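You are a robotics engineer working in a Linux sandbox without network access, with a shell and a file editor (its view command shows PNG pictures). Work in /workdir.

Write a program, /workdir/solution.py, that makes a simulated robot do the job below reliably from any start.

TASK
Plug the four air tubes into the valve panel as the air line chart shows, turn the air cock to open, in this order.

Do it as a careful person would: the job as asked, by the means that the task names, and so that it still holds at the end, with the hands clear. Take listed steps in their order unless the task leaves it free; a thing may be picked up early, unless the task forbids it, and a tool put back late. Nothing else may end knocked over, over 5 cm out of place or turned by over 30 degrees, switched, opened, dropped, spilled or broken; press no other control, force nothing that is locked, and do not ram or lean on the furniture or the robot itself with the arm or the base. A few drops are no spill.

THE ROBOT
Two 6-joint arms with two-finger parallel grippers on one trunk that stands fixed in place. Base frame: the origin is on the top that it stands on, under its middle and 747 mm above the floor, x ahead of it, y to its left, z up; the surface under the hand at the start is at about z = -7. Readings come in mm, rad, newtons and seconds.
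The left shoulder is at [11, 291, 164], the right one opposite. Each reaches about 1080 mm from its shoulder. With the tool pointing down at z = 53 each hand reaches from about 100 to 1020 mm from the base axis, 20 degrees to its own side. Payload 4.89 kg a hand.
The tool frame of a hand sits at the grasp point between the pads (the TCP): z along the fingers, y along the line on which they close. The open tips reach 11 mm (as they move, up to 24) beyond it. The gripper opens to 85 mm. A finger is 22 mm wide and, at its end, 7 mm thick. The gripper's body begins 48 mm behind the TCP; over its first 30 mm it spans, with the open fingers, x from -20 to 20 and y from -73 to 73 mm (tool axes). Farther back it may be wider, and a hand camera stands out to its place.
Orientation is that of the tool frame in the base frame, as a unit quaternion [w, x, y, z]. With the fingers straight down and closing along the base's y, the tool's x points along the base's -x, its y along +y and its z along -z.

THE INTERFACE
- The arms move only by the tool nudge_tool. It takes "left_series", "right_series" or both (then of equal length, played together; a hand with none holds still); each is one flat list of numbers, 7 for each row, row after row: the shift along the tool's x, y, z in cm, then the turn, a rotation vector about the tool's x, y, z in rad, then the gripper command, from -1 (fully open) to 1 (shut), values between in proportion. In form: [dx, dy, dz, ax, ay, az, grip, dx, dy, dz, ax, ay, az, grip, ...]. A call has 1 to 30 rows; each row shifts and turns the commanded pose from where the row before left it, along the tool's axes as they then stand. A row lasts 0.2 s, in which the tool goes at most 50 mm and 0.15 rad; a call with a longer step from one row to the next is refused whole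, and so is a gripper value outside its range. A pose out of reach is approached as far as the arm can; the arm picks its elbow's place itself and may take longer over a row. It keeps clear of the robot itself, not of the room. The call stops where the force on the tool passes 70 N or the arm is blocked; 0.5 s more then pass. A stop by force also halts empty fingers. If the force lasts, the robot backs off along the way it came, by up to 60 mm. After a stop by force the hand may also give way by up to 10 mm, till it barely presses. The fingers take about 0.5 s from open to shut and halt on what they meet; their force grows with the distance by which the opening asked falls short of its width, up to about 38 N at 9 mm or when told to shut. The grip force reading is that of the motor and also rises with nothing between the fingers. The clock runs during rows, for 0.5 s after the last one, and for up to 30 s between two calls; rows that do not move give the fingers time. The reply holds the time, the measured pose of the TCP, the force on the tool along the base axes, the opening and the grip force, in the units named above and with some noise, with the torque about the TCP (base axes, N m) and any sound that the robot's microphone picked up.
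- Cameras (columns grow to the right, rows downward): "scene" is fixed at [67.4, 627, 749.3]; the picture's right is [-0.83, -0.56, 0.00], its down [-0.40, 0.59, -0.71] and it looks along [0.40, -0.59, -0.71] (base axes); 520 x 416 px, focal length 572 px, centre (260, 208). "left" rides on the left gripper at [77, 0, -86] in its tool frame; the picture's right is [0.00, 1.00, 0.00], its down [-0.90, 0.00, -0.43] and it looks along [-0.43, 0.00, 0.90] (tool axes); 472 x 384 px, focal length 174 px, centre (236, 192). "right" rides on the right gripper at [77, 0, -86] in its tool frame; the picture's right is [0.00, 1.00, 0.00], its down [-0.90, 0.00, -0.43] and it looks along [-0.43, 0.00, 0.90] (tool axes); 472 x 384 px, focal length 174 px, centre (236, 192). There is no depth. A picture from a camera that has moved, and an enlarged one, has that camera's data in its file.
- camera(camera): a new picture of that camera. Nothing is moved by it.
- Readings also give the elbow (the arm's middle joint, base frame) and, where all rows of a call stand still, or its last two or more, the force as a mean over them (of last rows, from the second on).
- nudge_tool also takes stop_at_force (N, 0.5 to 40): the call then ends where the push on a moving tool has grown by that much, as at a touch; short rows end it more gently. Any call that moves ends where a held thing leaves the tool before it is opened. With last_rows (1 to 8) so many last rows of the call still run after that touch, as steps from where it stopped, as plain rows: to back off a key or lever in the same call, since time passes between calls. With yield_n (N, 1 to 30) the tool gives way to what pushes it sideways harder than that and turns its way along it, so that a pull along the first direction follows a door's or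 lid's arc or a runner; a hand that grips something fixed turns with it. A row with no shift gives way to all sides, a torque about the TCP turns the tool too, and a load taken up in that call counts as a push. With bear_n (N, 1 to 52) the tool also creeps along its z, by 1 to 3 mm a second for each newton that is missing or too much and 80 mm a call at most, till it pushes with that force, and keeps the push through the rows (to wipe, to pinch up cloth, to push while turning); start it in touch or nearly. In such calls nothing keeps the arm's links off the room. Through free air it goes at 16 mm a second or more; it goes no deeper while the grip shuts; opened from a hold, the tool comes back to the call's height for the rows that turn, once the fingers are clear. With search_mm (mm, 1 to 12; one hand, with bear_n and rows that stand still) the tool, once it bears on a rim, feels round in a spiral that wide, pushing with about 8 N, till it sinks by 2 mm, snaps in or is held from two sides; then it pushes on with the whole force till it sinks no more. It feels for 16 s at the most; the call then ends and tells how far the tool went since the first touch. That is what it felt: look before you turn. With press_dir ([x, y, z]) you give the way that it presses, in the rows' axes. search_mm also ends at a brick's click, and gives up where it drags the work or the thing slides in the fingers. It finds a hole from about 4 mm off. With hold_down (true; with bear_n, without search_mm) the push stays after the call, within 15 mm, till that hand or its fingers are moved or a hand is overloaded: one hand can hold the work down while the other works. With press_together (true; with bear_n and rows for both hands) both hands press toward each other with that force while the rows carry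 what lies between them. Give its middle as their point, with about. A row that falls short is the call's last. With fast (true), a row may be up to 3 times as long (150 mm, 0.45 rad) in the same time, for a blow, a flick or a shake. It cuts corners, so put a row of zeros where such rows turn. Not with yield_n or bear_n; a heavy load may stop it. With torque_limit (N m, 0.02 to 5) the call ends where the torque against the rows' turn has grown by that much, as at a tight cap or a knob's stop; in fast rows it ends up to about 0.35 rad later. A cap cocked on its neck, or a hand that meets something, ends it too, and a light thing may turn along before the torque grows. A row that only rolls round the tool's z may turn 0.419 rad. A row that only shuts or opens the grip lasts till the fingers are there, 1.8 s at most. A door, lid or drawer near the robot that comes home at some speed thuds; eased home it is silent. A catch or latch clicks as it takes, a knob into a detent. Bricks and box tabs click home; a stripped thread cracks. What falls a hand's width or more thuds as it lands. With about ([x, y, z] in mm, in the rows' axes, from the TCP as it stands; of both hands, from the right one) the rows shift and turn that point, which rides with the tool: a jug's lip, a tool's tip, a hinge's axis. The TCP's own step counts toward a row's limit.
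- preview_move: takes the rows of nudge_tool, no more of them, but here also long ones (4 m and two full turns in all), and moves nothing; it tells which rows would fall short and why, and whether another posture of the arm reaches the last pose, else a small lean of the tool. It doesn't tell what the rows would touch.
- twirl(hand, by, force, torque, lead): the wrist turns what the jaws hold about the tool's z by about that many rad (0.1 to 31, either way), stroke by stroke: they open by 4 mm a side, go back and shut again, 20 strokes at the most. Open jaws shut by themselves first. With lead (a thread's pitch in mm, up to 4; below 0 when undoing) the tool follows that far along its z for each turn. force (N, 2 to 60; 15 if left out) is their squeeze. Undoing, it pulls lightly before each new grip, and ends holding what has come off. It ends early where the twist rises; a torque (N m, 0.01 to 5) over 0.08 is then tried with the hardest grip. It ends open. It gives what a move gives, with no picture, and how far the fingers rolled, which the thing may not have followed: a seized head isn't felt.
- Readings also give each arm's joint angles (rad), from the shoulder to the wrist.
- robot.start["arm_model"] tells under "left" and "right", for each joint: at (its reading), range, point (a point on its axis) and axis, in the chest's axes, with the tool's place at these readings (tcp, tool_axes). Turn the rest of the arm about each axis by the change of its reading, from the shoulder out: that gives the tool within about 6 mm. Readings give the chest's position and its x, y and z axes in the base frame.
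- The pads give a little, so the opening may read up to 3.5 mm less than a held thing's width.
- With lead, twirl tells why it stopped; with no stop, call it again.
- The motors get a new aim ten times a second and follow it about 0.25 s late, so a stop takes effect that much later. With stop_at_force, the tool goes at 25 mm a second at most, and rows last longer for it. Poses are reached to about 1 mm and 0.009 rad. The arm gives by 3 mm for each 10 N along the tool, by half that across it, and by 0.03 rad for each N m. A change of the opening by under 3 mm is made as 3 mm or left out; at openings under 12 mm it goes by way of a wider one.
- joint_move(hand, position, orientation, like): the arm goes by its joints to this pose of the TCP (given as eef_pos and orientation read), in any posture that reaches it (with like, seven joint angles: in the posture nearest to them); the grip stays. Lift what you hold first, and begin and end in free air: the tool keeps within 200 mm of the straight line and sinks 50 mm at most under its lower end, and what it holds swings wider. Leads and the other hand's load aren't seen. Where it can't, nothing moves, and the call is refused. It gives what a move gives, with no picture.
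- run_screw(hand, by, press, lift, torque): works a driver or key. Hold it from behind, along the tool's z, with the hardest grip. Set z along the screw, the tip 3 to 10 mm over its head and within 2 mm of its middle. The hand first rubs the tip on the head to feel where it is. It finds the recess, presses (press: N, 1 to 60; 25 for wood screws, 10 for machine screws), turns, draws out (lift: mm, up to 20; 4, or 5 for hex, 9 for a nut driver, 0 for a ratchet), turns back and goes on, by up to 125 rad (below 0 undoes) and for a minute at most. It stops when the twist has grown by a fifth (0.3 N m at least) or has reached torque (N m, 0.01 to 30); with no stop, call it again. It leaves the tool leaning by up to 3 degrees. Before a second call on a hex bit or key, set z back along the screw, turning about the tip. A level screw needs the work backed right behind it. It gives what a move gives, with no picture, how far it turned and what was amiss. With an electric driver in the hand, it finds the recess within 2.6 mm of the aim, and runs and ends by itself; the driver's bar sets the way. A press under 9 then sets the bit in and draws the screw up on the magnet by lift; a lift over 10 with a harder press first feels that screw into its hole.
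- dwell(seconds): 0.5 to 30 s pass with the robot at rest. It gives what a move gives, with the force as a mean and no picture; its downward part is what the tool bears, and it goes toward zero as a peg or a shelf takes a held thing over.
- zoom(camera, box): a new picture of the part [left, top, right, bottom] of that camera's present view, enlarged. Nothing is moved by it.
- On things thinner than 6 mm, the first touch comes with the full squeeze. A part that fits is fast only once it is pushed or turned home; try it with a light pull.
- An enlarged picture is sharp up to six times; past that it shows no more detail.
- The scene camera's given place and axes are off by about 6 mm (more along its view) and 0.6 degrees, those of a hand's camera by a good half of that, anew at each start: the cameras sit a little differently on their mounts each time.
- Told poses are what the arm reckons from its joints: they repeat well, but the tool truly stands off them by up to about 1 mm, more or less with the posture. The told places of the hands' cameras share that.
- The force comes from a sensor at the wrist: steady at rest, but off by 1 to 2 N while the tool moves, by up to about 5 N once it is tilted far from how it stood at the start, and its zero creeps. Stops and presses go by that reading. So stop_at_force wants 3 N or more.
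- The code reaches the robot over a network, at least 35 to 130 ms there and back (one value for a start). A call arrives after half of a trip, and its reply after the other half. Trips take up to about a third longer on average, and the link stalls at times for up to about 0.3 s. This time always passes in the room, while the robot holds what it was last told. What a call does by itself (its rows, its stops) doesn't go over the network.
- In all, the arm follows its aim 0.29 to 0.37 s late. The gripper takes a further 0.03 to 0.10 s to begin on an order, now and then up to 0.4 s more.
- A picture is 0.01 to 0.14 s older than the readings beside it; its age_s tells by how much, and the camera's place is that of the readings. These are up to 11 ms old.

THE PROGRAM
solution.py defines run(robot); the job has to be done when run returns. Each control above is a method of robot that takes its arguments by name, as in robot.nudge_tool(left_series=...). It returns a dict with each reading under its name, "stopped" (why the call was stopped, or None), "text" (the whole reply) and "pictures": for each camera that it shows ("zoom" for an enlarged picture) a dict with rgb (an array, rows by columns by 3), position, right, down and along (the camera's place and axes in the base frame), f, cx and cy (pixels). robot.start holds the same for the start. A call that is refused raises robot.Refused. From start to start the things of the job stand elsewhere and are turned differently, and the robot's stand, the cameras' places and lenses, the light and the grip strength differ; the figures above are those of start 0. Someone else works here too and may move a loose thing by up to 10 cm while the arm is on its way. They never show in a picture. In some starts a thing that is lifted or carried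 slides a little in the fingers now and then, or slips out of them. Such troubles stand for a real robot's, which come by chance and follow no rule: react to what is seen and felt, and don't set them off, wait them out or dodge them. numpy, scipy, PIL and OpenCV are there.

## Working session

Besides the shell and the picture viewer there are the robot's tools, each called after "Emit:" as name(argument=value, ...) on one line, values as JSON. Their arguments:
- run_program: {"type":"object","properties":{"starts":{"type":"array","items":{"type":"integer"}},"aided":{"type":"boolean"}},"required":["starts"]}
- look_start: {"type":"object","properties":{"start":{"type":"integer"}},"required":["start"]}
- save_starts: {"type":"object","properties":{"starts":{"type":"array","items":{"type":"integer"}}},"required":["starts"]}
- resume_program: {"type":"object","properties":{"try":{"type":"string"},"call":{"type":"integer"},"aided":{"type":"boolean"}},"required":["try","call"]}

Start 0 reads:
time_s: 0.0
left_eef_pos: [457.3, 127.9, 384.8]
left_orientation: [0.001, 0.0, 1.0, -0.001]
left_force: [0.0, 0.0, 0.0]
left_torque: [0.0, 0.0, 0.0]
left_opening: 85.2
left_grip_force: 0.2
left_joint angles: [0.36, -0.038, 0.0, 1.511, 1.477, 1.569, 0.358]
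left_elbow: [42.1, 419.1, 589.0]
right_eef_pos: [501.9, -320.0, 291.6]
right_orientation: [0.0, -0.001, 1.0, 0.0]
right_force: [0.0, 0.0, 0.0]
right_torque: [0.0, 0.0, 0.0]
right_opening: 85.2
right_grip_force: 0.0
right_joint angles: [-0.079, -0.133, 0.0, 1.834, 1.703, 1.571, -0.079]
right_elbow: [4.9, -409.0, 585.1]
chest position: [-0.1, 0.0, 164.1]
chest axes: [[1.0, 0.0005, 0.0], [-0.0005, 1.0, 0.0], [0.0, 0.0, 1.0]]
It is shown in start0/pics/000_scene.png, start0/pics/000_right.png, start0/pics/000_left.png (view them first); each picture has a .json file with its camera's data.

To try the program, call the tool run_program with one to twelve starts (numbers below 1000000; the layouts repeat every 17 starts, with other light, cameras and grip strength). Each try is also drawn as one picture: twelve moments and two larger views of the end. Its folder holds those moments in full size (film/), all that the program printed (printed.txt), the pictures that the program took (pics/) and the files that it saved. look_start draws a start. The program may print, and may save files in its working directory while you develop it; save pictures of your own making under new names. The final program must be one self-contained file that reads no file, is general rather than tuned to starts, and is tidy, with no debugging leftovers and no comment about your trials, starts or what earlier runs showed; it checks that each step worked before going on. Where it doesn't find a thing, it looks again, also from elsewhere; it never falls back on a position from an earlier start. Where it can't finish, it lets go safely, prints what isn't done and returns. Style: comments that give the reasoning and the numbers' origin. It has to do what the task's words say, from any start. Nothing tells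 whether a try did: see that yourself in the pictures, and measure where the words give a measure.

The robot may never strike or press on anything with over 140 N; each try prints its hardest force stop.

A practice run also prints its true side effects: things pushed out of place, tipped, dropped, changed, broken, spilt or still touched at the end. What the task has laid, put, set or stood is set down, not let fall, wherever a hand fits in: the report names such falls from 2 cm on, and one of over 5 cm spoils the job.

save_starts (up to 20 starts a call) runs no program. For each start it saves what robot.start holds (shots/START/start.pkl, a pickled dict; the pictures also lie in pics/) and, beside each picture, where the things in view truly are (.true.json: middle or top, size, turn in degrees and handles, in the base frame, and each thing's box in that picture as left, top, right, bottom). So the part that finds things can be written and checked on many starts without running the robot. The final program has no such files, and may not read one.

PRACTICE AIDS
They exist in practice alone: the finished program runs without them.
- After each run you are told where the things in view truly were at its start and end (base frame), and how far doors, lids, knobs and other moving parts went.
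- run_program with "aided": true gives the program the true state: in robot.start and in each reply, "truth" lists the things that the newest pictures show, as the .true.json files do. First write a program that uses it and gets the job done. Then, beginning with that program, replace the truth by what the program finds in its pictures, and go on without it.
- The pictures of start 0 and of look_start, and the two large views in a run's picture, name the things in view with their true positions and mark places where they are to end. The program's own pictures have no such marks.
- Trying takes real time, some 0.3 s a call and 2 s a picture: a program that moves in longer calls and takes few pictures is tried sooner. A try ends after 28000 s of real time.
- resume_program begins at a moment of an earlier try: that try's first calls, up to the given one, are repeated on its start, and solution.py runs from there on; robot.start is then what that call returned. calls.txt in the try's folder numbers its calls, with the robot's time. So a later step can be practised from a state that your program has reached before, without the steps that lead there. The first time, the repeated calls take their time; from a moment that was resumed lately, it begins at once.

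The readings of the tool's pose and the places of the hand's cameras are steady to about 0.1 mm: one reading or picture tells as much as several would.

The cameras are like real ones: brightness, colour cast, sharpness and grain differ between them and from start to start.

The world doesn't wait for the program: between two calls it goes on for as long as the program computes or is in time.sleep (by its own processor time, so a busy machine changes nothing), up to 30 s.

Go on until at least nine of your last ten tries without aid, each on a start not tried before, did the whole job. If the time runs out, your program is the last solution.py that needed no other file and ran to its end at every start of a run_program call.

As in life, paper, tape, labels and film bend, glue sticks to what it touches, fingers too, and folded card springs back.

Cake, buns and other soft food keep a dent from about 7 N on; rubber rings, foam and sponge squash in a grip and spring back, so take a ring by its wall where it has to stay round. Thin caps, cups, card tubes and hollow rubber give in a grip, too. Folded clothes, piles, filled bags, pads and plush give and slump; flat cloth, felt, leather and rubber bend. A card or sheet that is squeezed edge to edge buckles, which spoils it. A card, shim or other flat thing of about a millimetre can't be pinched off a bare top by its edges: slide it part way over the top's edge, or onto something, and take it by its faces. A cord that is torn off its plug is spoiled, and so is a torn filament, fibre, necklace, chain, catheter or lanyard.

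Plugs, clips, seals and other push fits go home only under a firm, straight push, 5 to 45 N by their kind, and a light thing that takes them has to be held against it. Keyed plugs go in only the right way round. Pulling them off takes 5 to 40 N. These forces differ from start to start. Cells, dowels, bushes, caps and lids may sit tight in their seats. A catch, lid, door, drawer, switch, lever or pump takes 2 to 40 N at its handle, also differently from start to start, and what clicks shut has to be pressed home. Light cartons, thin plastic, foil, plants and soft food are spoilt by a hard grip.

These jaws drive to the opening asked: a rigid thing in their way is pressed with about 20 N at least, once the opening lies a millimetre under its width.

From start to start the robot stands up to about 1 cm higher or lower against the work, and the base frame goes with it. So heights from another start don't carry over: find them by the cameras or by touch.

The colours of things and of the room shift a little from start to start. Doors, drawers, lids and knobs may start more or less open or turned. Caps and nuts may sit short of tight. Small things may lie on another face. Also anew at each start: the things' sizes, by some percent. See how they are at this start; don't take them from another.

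```bash
cd /workdir; ls -laR . | head -50; cat start0/pics/*.json; nproc; free -g; python -V; pip list 2>/dev/null
```

```text
.:
total 16
drwxr-xr-x  4 agent agent 4096 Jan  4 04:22 .
drwxr-xr-x 22 root  root  4096 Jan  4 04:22 ..
drwxr-xr-x  2 agent agent 4096 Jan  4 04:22 pics
drwxr-xr-x  3 agent agent 4096 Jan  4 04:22 start0

./pics:
total 8
drwxr-xr-x 2 agent agent 4096 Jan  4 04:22 .
drwxr-xr-x 4 agent agent 4096 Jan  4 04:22 ..

./start0:
total 12
drwxr-xr-x 3 agent agent 4096 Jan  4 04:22 .
drwxr-xr-x 4 agent agent 4096 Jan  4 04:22 ..
drwxr-xr-x 2 agent agent 4096 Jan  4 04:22 pics

./start0/pics:
total 864
drwxr-xr-x 2 agent agent   4096 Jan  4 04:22 .
drwxr-xr-x 3 agent agent   4096 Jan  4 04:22 ..
-rw-r--r-- 1 agent agent    192 Jan  1  1970 000_left.json
-rw-r--r-- 1 agent agent 247565 Jan  1  1970 000_left.png
-rw-r--r-- 1 agent agent    191 Jan  1  1970 000_right.json
-rw-r--r-- 1 agent agent 291780 Jan  1  1970 000_right.png
-rw-r--r-- 1 agent agent    194 Jan  1  1970 000_scene.json
-rw-r--r-- 1 agent agent 315650 Jan  1  1970 000_scene.png
{"position": [379.9, 126.3, 469.8], "right": [0.0002, 1.0, -0.003], "down": [0.9023, 0.0011, 0.4312], "along": [0.4312, -0.0028, -0.9023], "f": 174.5, "cx": 236.0, "cy": 192.0, "age_s": 0.028}{"position": [426.1, -319.2, 377.0], "right": [-0.0004, 1.0, -0.0007], "down": [0.9028, 0.0006, 0.43], "along": [0.43, -0.0005, -0.9028], "f": 174.5, "cx": 236.0, "cy": 192.0, "age_s": 0.019}{"position": [67.4, 627.0, 749.3], "right": [-0.8285, -0.5599, 0.0], "down": [-0.3955, 0.5851, -0.708], "along": [0.3964, -0.5866, -0.7062], "f": 571.5, "cx": 260.0, "cy": 208.0, "age_s": 0.036}2
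               total        used        free      shared  buff/cache   available
Mem:               3           0           3           0           0           3
Swap:              0           0           0
Python 3.13.15
```

View /workdir/start0/pics/000_scene.png

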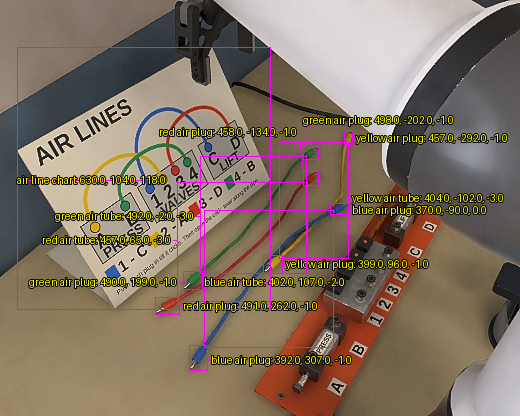

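View /workdir/start0/pics/000_right.png

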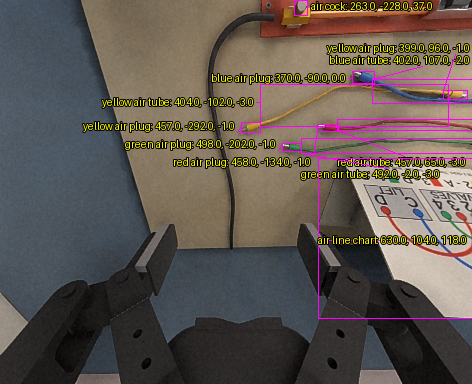

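View /workdir/start0/pics/000_left.png

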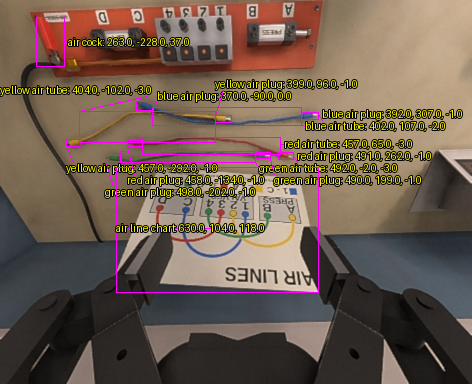

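Emit:
save_starts(starts=[0,1,2,3,4,5,6,7,8,9,10,11,12,13,14,15,16])

```text
shots/0: start.pkl, pics/000_scene.true.json, pics/000_right.true.json, pics/000_left.true.json
shots/1: start.pkl, pics/000_scene.true.json, pics/000_right.true.json, pics/000_left.true.json
shots/2: start.pkl, pics/000_scene.true.json, pics/000_right.true.json, pics/000_left.true.json
shots/3: start.pkl, pics/000_scene.true.json, pics/000_right.true.json, pics/000_left.true.json
shots/4: start.pkl, pics/000_scene.true.json, pics/000_right.true.json, pics/000_left.true.json
shots/5: start.pkl, pics/000_scene.true.json, pics/000_right.true.json, pics/000_left.true.json
shots/6: start.pkl, pics/000_scene.true.json, pics/000_right.true.json, pics/000_left.true.json
shots/7: start.pkl, pics/000_scene.true.json, pics/000_right.true.json, pics/000_left.true.json
shots/8: start.pkl, pics/000_scene.true.json, pics/000_right.true.json, pics/000_left.true.json
shots/9: start.pkl, pics/000_scene.true.json, pics/000_right.true.json, pics/000_left.true.json
shots/10: start.pkl, pics/000_scene.true.json, pics/000_right.true.json, pics/000_left.true.json
shots/11: start.pkl, pics/000_scene.true.json, pics/000_right.true.json, pics/000_left.true.json
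shots/12: start.pkl, pics/000_scene.true.json, pics/000_right.true.json, pics/000_left.true.json
shots/13: start.pkl, pics/000_scene.true.json, pics/000_right.true.json, pics/000_left.true.json
shots/14: start.pkl, pics/000_scene.true.json, pics/000_right.true.json, pics/000_left.true.json
shots/15: start.pkl, pics/000_scene.true.json, pics/000_right.true.json, pics/000_left.true.json
shots/16: start.pkl, pics/000_scene.true.json, pics/000_right.true.json, pics/000_left.true.json
```

Emit:
look_start(start=1)

```text
time_s: 0.0
left_eef_pos: [536.8, 163.3, 325.3]
left_orientation: [0.0, 0.0, 1.0, 0.0]
left_force: [0.0, 0.0, 0.0]
left_torque: [0.0, 0.0, 0.0]
left_opening: 85.1
left_grip_force: 0.1
left_joint angles: [0.244, 0.079, 0.0, 1.545, 1.623, 1.571, 0.244]
left_elbow: [91.1, 405.0, 587.9]
right_eef_pos: [447.1, -338.9, 394.9]
right_orientation: [0.0, -0.001, 1.0, 0.0]
right_force: [0.0, 0.0, 0.0]
right_torque: [0.0, 0.0, 0.0]
right_opening: 85.1
right_grip_force: 0.1
right_joint angles: [-0.14, -0.274, 0.0, 1.681, 1.407, 1.571, -0.14]
right_elbow: [-52.9, -397.2, 573.1]
chest position: [0.0, -0.0, 164.0]
chest axes: [[1.0, 0.0005, 0.0], [-0.0005, 1.0, 0.0], [0.0, 0.0, 1.0]]
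pictures: runs/002_start1/pics/000_scene.png, runs/002_start1/pics/000_right.png, runs/002_start1/pics/000_left.png
```

```bash
cd /workdir; ls shots/0 shots/0/pics; cat shots/0/pics/000_left.true.json; echo; cat shots/0/pics/000_scene.true.json; python -c "
import pickle,pprint
s=pickle.load(open('shots/0/start.pkl','rb'))
for k,v in s.items():
    if k=='pictures':
        for c,p in v.items(): print(c,{a:(b if a!='rgb' else b.shape) for a,b in p.items()})
    else: print(k,':',v)
"; python -c "
import numpy,scipy,cv2,PIL;print(numpy.__version__,scipy.__version__,cv2.__version__,PIL.__version__)"; python -c "import matplotlib" ; python -c "import skimage"
```

```text
shots/0:
pics
start.pkl

shots/0/pics:
000_left.json
000_left.png
000_left.true.json
000_right.json
000_right.png
000_right.true.json
000_scene.json
000_scene.png
000_scene.true.json
{"time_s": 0.0, "things": [{"name": "blue air tube", "centre": [402.0, 107.0, -2.0], "corners": [[395.0, 288.0, -1.0], [376.0, -71.0, 1.0], [376.0, -71.0, 1.0], [395.0, 288.0, -1.0]], "top_z": 2.0, "box": [152, 107, 301, 125]}, {"name": "blue air plug", "centre": [392.0, 307.0, -1.0], "size": [13.0, 13.0, 39.0], "yaw": 7.0, "tilt": 90, "foot_top_z": [-8.0, 7.0], "box": [301, 112, 318, 119]}, {"name": "blue air plug", "centre": [370.0, -90.0, 0.0], "size": [13.0, 13.0, 39.0], "yaw": -177.0, "tilt": 86, "foot_top_z": [-9.0, 9.0], "box": [136, 101, 153, 110]}, {"name": "yellow air tube", "centre": [404.0, -102.0, -3.0], "corners": [[397.0, 76.0, -1.0], [397.0, 76.0, -1.0], [452.0, -273.0, -1.0], [452.0, -273.0, -1.0]], "top_z": 0.0, "box": [79, 111, 215, 142]}, {"name": "yellow air plug", "centre": [399.0, 96.0, -1.0], "size": [13.0, 13.0, 39.0], "yaw": -147.0, "tilt": 90, "foot_top_z": [-7.0, 6.0], "box": [215, 115, 231, 122]},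 {"name": "yellow air plug", "centre": [457.0, -292.0, -1.0], "size": [13.0, 13.0, 39.0], "yaw": 18.0, "tilt": 90, "foot_top_z": [-8.0, 6.0], "box": [66, 139, 81, 146]}, {"name": "red air tube", "centre": [457.0, 65.0, -3.0], "corners": [[485.0, 243.0, -1.0], [459.0, -115.0, -1.0], [459.0, -115.0, -1.0], [485.0, 243.0, -1.0]], "top_z": -1.0, "box": [142, 137, 280, 154]}, {"name": "red air plug", "centre": [491.0, 262.0, -1.0], "size": [13.0, 13.0, 39.0], "yaw": 162.0, "tilt": 90, "foot_top_z": [-8.0, 7.0], "box": [278, 152, 293, 159]}, {"name": "red air plug", "centre": [458.0, -134.0, -1.0], "size": [13.0, 13.0, 39.0], "yaw": -6.0, "tilt": 90, "foot_top_z": [-9.0, 7.0], "box": [127, 140, 142, 146]}, {"name": "green air tube", "centre": [492.0, -2.0, -3.0], "corners": [[489.0, 180.0, -1.0], [489.0, 180.0, -1.0], [501.0, -182.0, -1.0], [501.0, -182.0, -1.0]], "top_z": -1.0, "box": [120, 151, 255, 162]}, {"name": "green air plug", "centre": [490.0, 199.0, -1.0], "size": [13.0, 13.0, 39.0], "yaw": 175.0, "tilt": 90, "foot_top_z": [-8.0, 6.0], "box": [255, 152, 270, 158]}, {"name": "green air plug", "centre": [498.0, -202.0, -1.0], "size": [13.0, 13.0, 39.0], "yaw": -8.0, "tilt": 90, "foot_top_z": [-8.0, 6.0], "box": [105, 155, 121, 161]}, {"name": "air cock", "centre": [263.0, -228.0, 37.0], "handles": [[249.0, -229.0, 37.0]], "moves": "turns", "axis": [0.0, 0.0, 1.0], "pivot": [291.0, -228.0, 37.0], "now": 0.0, "shut_open": [0.0, 90.0], "box": [36, 17, 64, 66]}, {"name": "air line chart", "centre": [630.0, 104.0, 118.0], "size": [396.0, 182.0, 250.0], "yaw": -95.0, "tilt": 0, "foot_top_z": [-7.0, 243.0], "box": [116, 167, 318, 292]}]}
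{"time_s": 0.0, "things": [{"name": "blue air tube", "centre": [402.0, 107.0, -2.0], "corners": [[395.0, 288.0, -1.0], [376.0, -71.0, 1.0], [376.0, -71.0, 1.0], [395.0, 288.0, -1.0]], "top_z": 2.0, "box": [204, 210, 333, 347]}, {"name": "blue air plug", "centre": [392.0, 307.0, -1.0], "size": [13.0, 13.0, 39.0], "yaw": 7.0, "tilt": 90, "foot_top_z": [-8.0, 7.0], "box": [189, 345, 207, 370]}, {"name": "blue air plug", "centre": [370.0, -90.0, 0.0], "size": [13.0, 13.0, 39.0], "yaw": -177.0, "tilt": 86, "foot_top_z": [-9.0, 9.0], "box": [330, 203, 348, 214]}, {"name": "yellow air tube", "centre": [404.0, -102.0, -3.0], "corners": [[397.0, 76.0, -1.0], [397.0, 76.0, -1.0], [452.0, -273.0, -1.0], [452.0, -273.0, -1.0]], "top_z": 0.0, "box": [279, 142, 348, 258]}, {"name": "yellow air plug", "centre": [399.0, 96.0, -1.0], "size": [13.0, 13.0, 39.0], "yaw": -147.0, "tilt": 90, "foot_top_z": [-7.0, 6.0], "box": [263, 255, 282, 273]}, {"name": "yellow air plug", "centre": [457.0, -292.0, -1.0], "size": [13.0, 13.0, 39.0], "yaw": 18.0, "tilt": 90, "foot_top_z": [-8.0, 6.0], "box": [344, 131, 352, 144]}, {"name": "red air tube", "centre": [457.0, 65.0, -3.0], "corners": [[485.0, 243.0, -1.0], [459.0, -115.0, -1.0], [459.0, -115.0, -1.0], [485.0, 243.0, -1.0]], "top_z": -1.0, "box": [177, 182, 307, 301]}, {"name": "red air plug", "centre": [491.0, 262.0, -1.0], "size": [13.0, 13.0, 39.0], "yaw": 162.0, "tilt": 90, "foot_top_z": [-8.0, 7.0], "box": [155, 297, 179, 314]}, {"name": "red air plug", "centre": [458.0, -134.0, -1.0], "size": [13.0, 13.0, 39.0], "yaw": -6.0, "tilt": 90, "foot_top_z": [-9.0, 7.0], "box": [303, 171, 318, 185]}, {"name": "green air tube", "centre": [492.0, -2.0, -3.0], "corners": [[489.0, 180.0, -1.0], [489.0, 180.0, -1.0], [501.0, -182.0, -1.0], [501.0, -182.0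, -1.0]], "top_z": -1.0, "box": [200, 156, 306, 273]}, {"name": "green air plug", "centre": [490.0, 199.0, -1.0], "size": [13.0, 13.0, 39.0], "yaw": 175.0, "tilt": 90, "foot_top_z": [-8.0, 6.0], "box": [183, 271, 202, 289]}, {"name": "green air plug", "centre": [498.0, -202.0, -1.0], "size": [13.0, 13.0, 39.0], "yaw": -8.0, "tilt": 90, "foot_top_z": [-8.0, 6.0], "box": [303, 147, 318, 159]}, {"name": "air cock", "centre": [263.0, -228.0, 37.0], "handles": [[249.0, -229.0, 37.0]], "moves": "turns", "axis": [0.0, 0.0, 1.0], "pivot": [291.0, -228.0, 37.0], "now": 0.0, "shut_open": [0.0, 90.0]}, {"name": "air line chart", "centre": [630.0, 104.0, 118.0], "size": [396.0, 182.0, 250.0], "yaw": -95.0, "tilt": 0, "foot_top_z": [-7.0, 243.0], "box": [17, 47, 270, 309]}]}stopped : None
text : time_s: 0.0
left_eef_pos: [457.3, 127.9, 384.8]
left_orientation: [0.001, 0.0, 1.0, -0.001]
left_force: [0.0, 0.0, 0.0]
left_torque: [0.0, 0.0, 0.0]
left_opening: 85.2
left_grip_force: 0.2
left_joint angles: [0.36, -0.038, 0.0, 1.511, 1.477, 1.569, 0.358]
left_elbow: [42.1, 419.1, 589.0]
right_eef_pos: [501.9, -320.0, 291.6]
right_orientation: [0.0, -0.001, 1.0, 0.0]
right_force: [0.0, 0.0, 0.0]
right_torque: [0.0, 0.0, 0.0]
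right_opening: 85.2
right_grip_force: 0.0
right_joint angles: [-0.079, -0.133, 0.0, 1.834, 1.703, 1.571, -0.079]
right_elbow: [4.9, -409.0, 585.1]
chest position: [-0.1, 0.0, 164.1]
chest axes: [[1.0, 0.0005, 0.0], [-0.0005, 1.0, 0.0], [0.0, 0.0, 1.0]]
time_s : 0.0
left_eef_pos : [457.3, 127.9, 384.8]
left_orientation : [0.001, 0.0, 1.0, -0.001]
left_force : [0.0, 0.0, 0.0]
left_torque : [0.0, 0.0, 0.0]
left_opening : 85.2
left_grip_force : 0.2
left_joint angles : [0.36, -0.038, 0.0, 1.511, 1.477, 1.569, 0.358]
left_elbow : [42.1, 419.1, 589.0]
right_eef_pos : [501.9, -320.0, 291.6]
right_orientation : [0.0, -0.001, 1.0, 0.0]
right_force : [0.0, 0.0, 0.0]
right_torque : [0.0, 0.0, 0.0]
right_opening : 85.2
right_grip_force : 0.0
right_joint angles : [-0.079, -0.133, 0.0, 1.834, 1.703, 1.571, -0.079]
right_elbow : [4.9, -409.0, 585.1]
chest position : [-0.1, 0.0, 164.1]
chest axes : [[1.0, 0.0005, 0.0], [-0.0005, 1.0, 0.0], [0.0, 0.0, 1.0]]
scene {'position': array([ 67.4, 627. , 749.3]), 'right': array([-0.8285, -0.5599,  0.    ]), 'down': array([-0.3955,  0.5851, -0.708 ]), 'along': array([ 0.3964, -0.5866, -0.7062]), 'f': 571.5, 'cx': 260.0, 'cy': 208.0, 'age_s': 0.036, 'rgb': (416, 520, 3)}
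right {'position': array([ 426.1, -319.2,  377. ]), 'right': array([-4.e-04,  1.e+00, -7.e-04]), 'down': array([9.028e-01, 6.000e-04, 4.300e-01]), 'along': array([ 4.300e-01, -5.000e-04, -9.028e-01]), 'f': 174.5, 'cx': 236.0, 'cy': 192.0, 'age_s': 0.019, 'rgb': (384, 472, 3)}
left {'position': array([379.9, 126.3, 469.8]), 'right': array([ 2.e-04,  1.e+00, -3.e-03]), 'down': array([0.9023, 0.0011, 0.4312]), 'along': array([ 0.4312, -0.0028, -0.9023]), 'f': 174.5, 'cx': 236.0, 'cy': 192.0, 'age_s': 0.028, 'rgb': (384, 472, 3)}
arm_model : {'left': {'at': [0.35867, -0.03787, 0.0, 1.51146, 1.47602, 1.56923, 0.35849], 'range': [[-2.96706, 2.96706], [-1.65806, 1.95477], [0.0, 0.0], [0.03491, 2.86234], [-1.15192, 4.76475], [-2.96706, 2.96706], [-3.05433, 3.05433]], 'point': [[60.0, 420.0, 0.0], [11.6, 290.8, 0.0], [11.6, 290.8, 0.0], [42.5, 419.1, 424.7], [407.8, 282.1, 462.7], [363.2, 163.2, 462.7], [457.1, 127.9, 363.0]], 'axis': [[0.0, 0.0, -1.0], [0.351, 0.9364, 0.0], [0.0, 0.0, 0.0], [0.351, 0.9364, 0.0], [-0.351, -0.9364, 0.0], [0.9364, -0.351, 0.0024], [-0.0017, 0.0023, 1.0]], 'slides': [False, False, False, False, False, False, False], 'tcp': [457.3, 127.5, 220.9], 'tool_axes': [[-1.0, 0.0001, -0.0017], [0.0001, 1.0, -0.0023], [0.0017, -0.0023, -1.0]]}, 'right': {'at': [-0.07802, -0.13195, 0.0, 1.83486, 1.70292, 1.5708, -0.07837], 'range': [[-2.96706, 2.96706], [-1.65806, 1.95477], [0.0, 0.0], [0.03491, 2.86234], [-1.15192, 4.76475], [-2.96706, 2.96706], [-3.05433, 3.05433]], 'point': [[60.0, -420.0, 0.0], [70.8, -282.4, 0.0], [70.8, -282.4, 0.0], [4.8, -408.7, 421.3], [392.2, -438.9, 369.7], [402.1, -312.3, 369.7], [501.8, -320.1, 269.7]], 'axis': [[0.0, 0.0, 1.0], [0.0779, 0.997, 0.0], [0.0, 0.0, 0.0], [0.0779, 0.997, 0.0], [-0.0779, -0.997, 0.0], [-0.997, 0.0779, 0.0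], [0.0, 0.0, -1.0]], 'slides': [False, False, False, False, False, False, False], 'tcp': [501.8, -320.1, 127.7], 'tool_axes': [[-1.0, -0.0004, 0.0], [-0.0004, 1.0, 0.0], [0.0, 0.0, -1.0]]}}
2.3.5 1.16.1 4.12.0 12.3.0Traceback (most recent call last):
  File "<string>", line 1, in <module>
    import matplotlib
ModuleNotFoundError: No module named 'matplotlib'
Traceback (most recent call last):
  File "<string>", line 1, in <module>
    import skimage
ModuleNotFoundError: No module named 'skimage'
```

```bash
cd /workdir; mkdir -p v; cat > mont.py <<'E'
import pickle,numpy as np,cv2
for part,ss in enumerate([range(0,6),range(6,12),range(12,17)]):
    rows=[]
    for s in ss:
        S=pickle.load(open(f'shots/{s}/start.pkl','rb'))
        ims=[S['pictures'][c]['rgb'] for c in ('scene','left')]
        ims=[cv2.resize(i,(int(i.shape[1]*384/i.shape[0]),384)) for i in ims]
        r=np.hstack(ims).copy(); cv2.putText(r,str(s),(5,25),0,1,(255,0,255),2)
        rows.append(r)
    while len(rows)<6: rows.append(rows[0]*0)
    im=np.vstack([np.hstack(rows[i:i+2]) for i in (0,2,4)])
    cv2.imwrite(f'v/m{part}.png',im[:,:,::-1])
E
python mont.py
```

```text
(no output)
```

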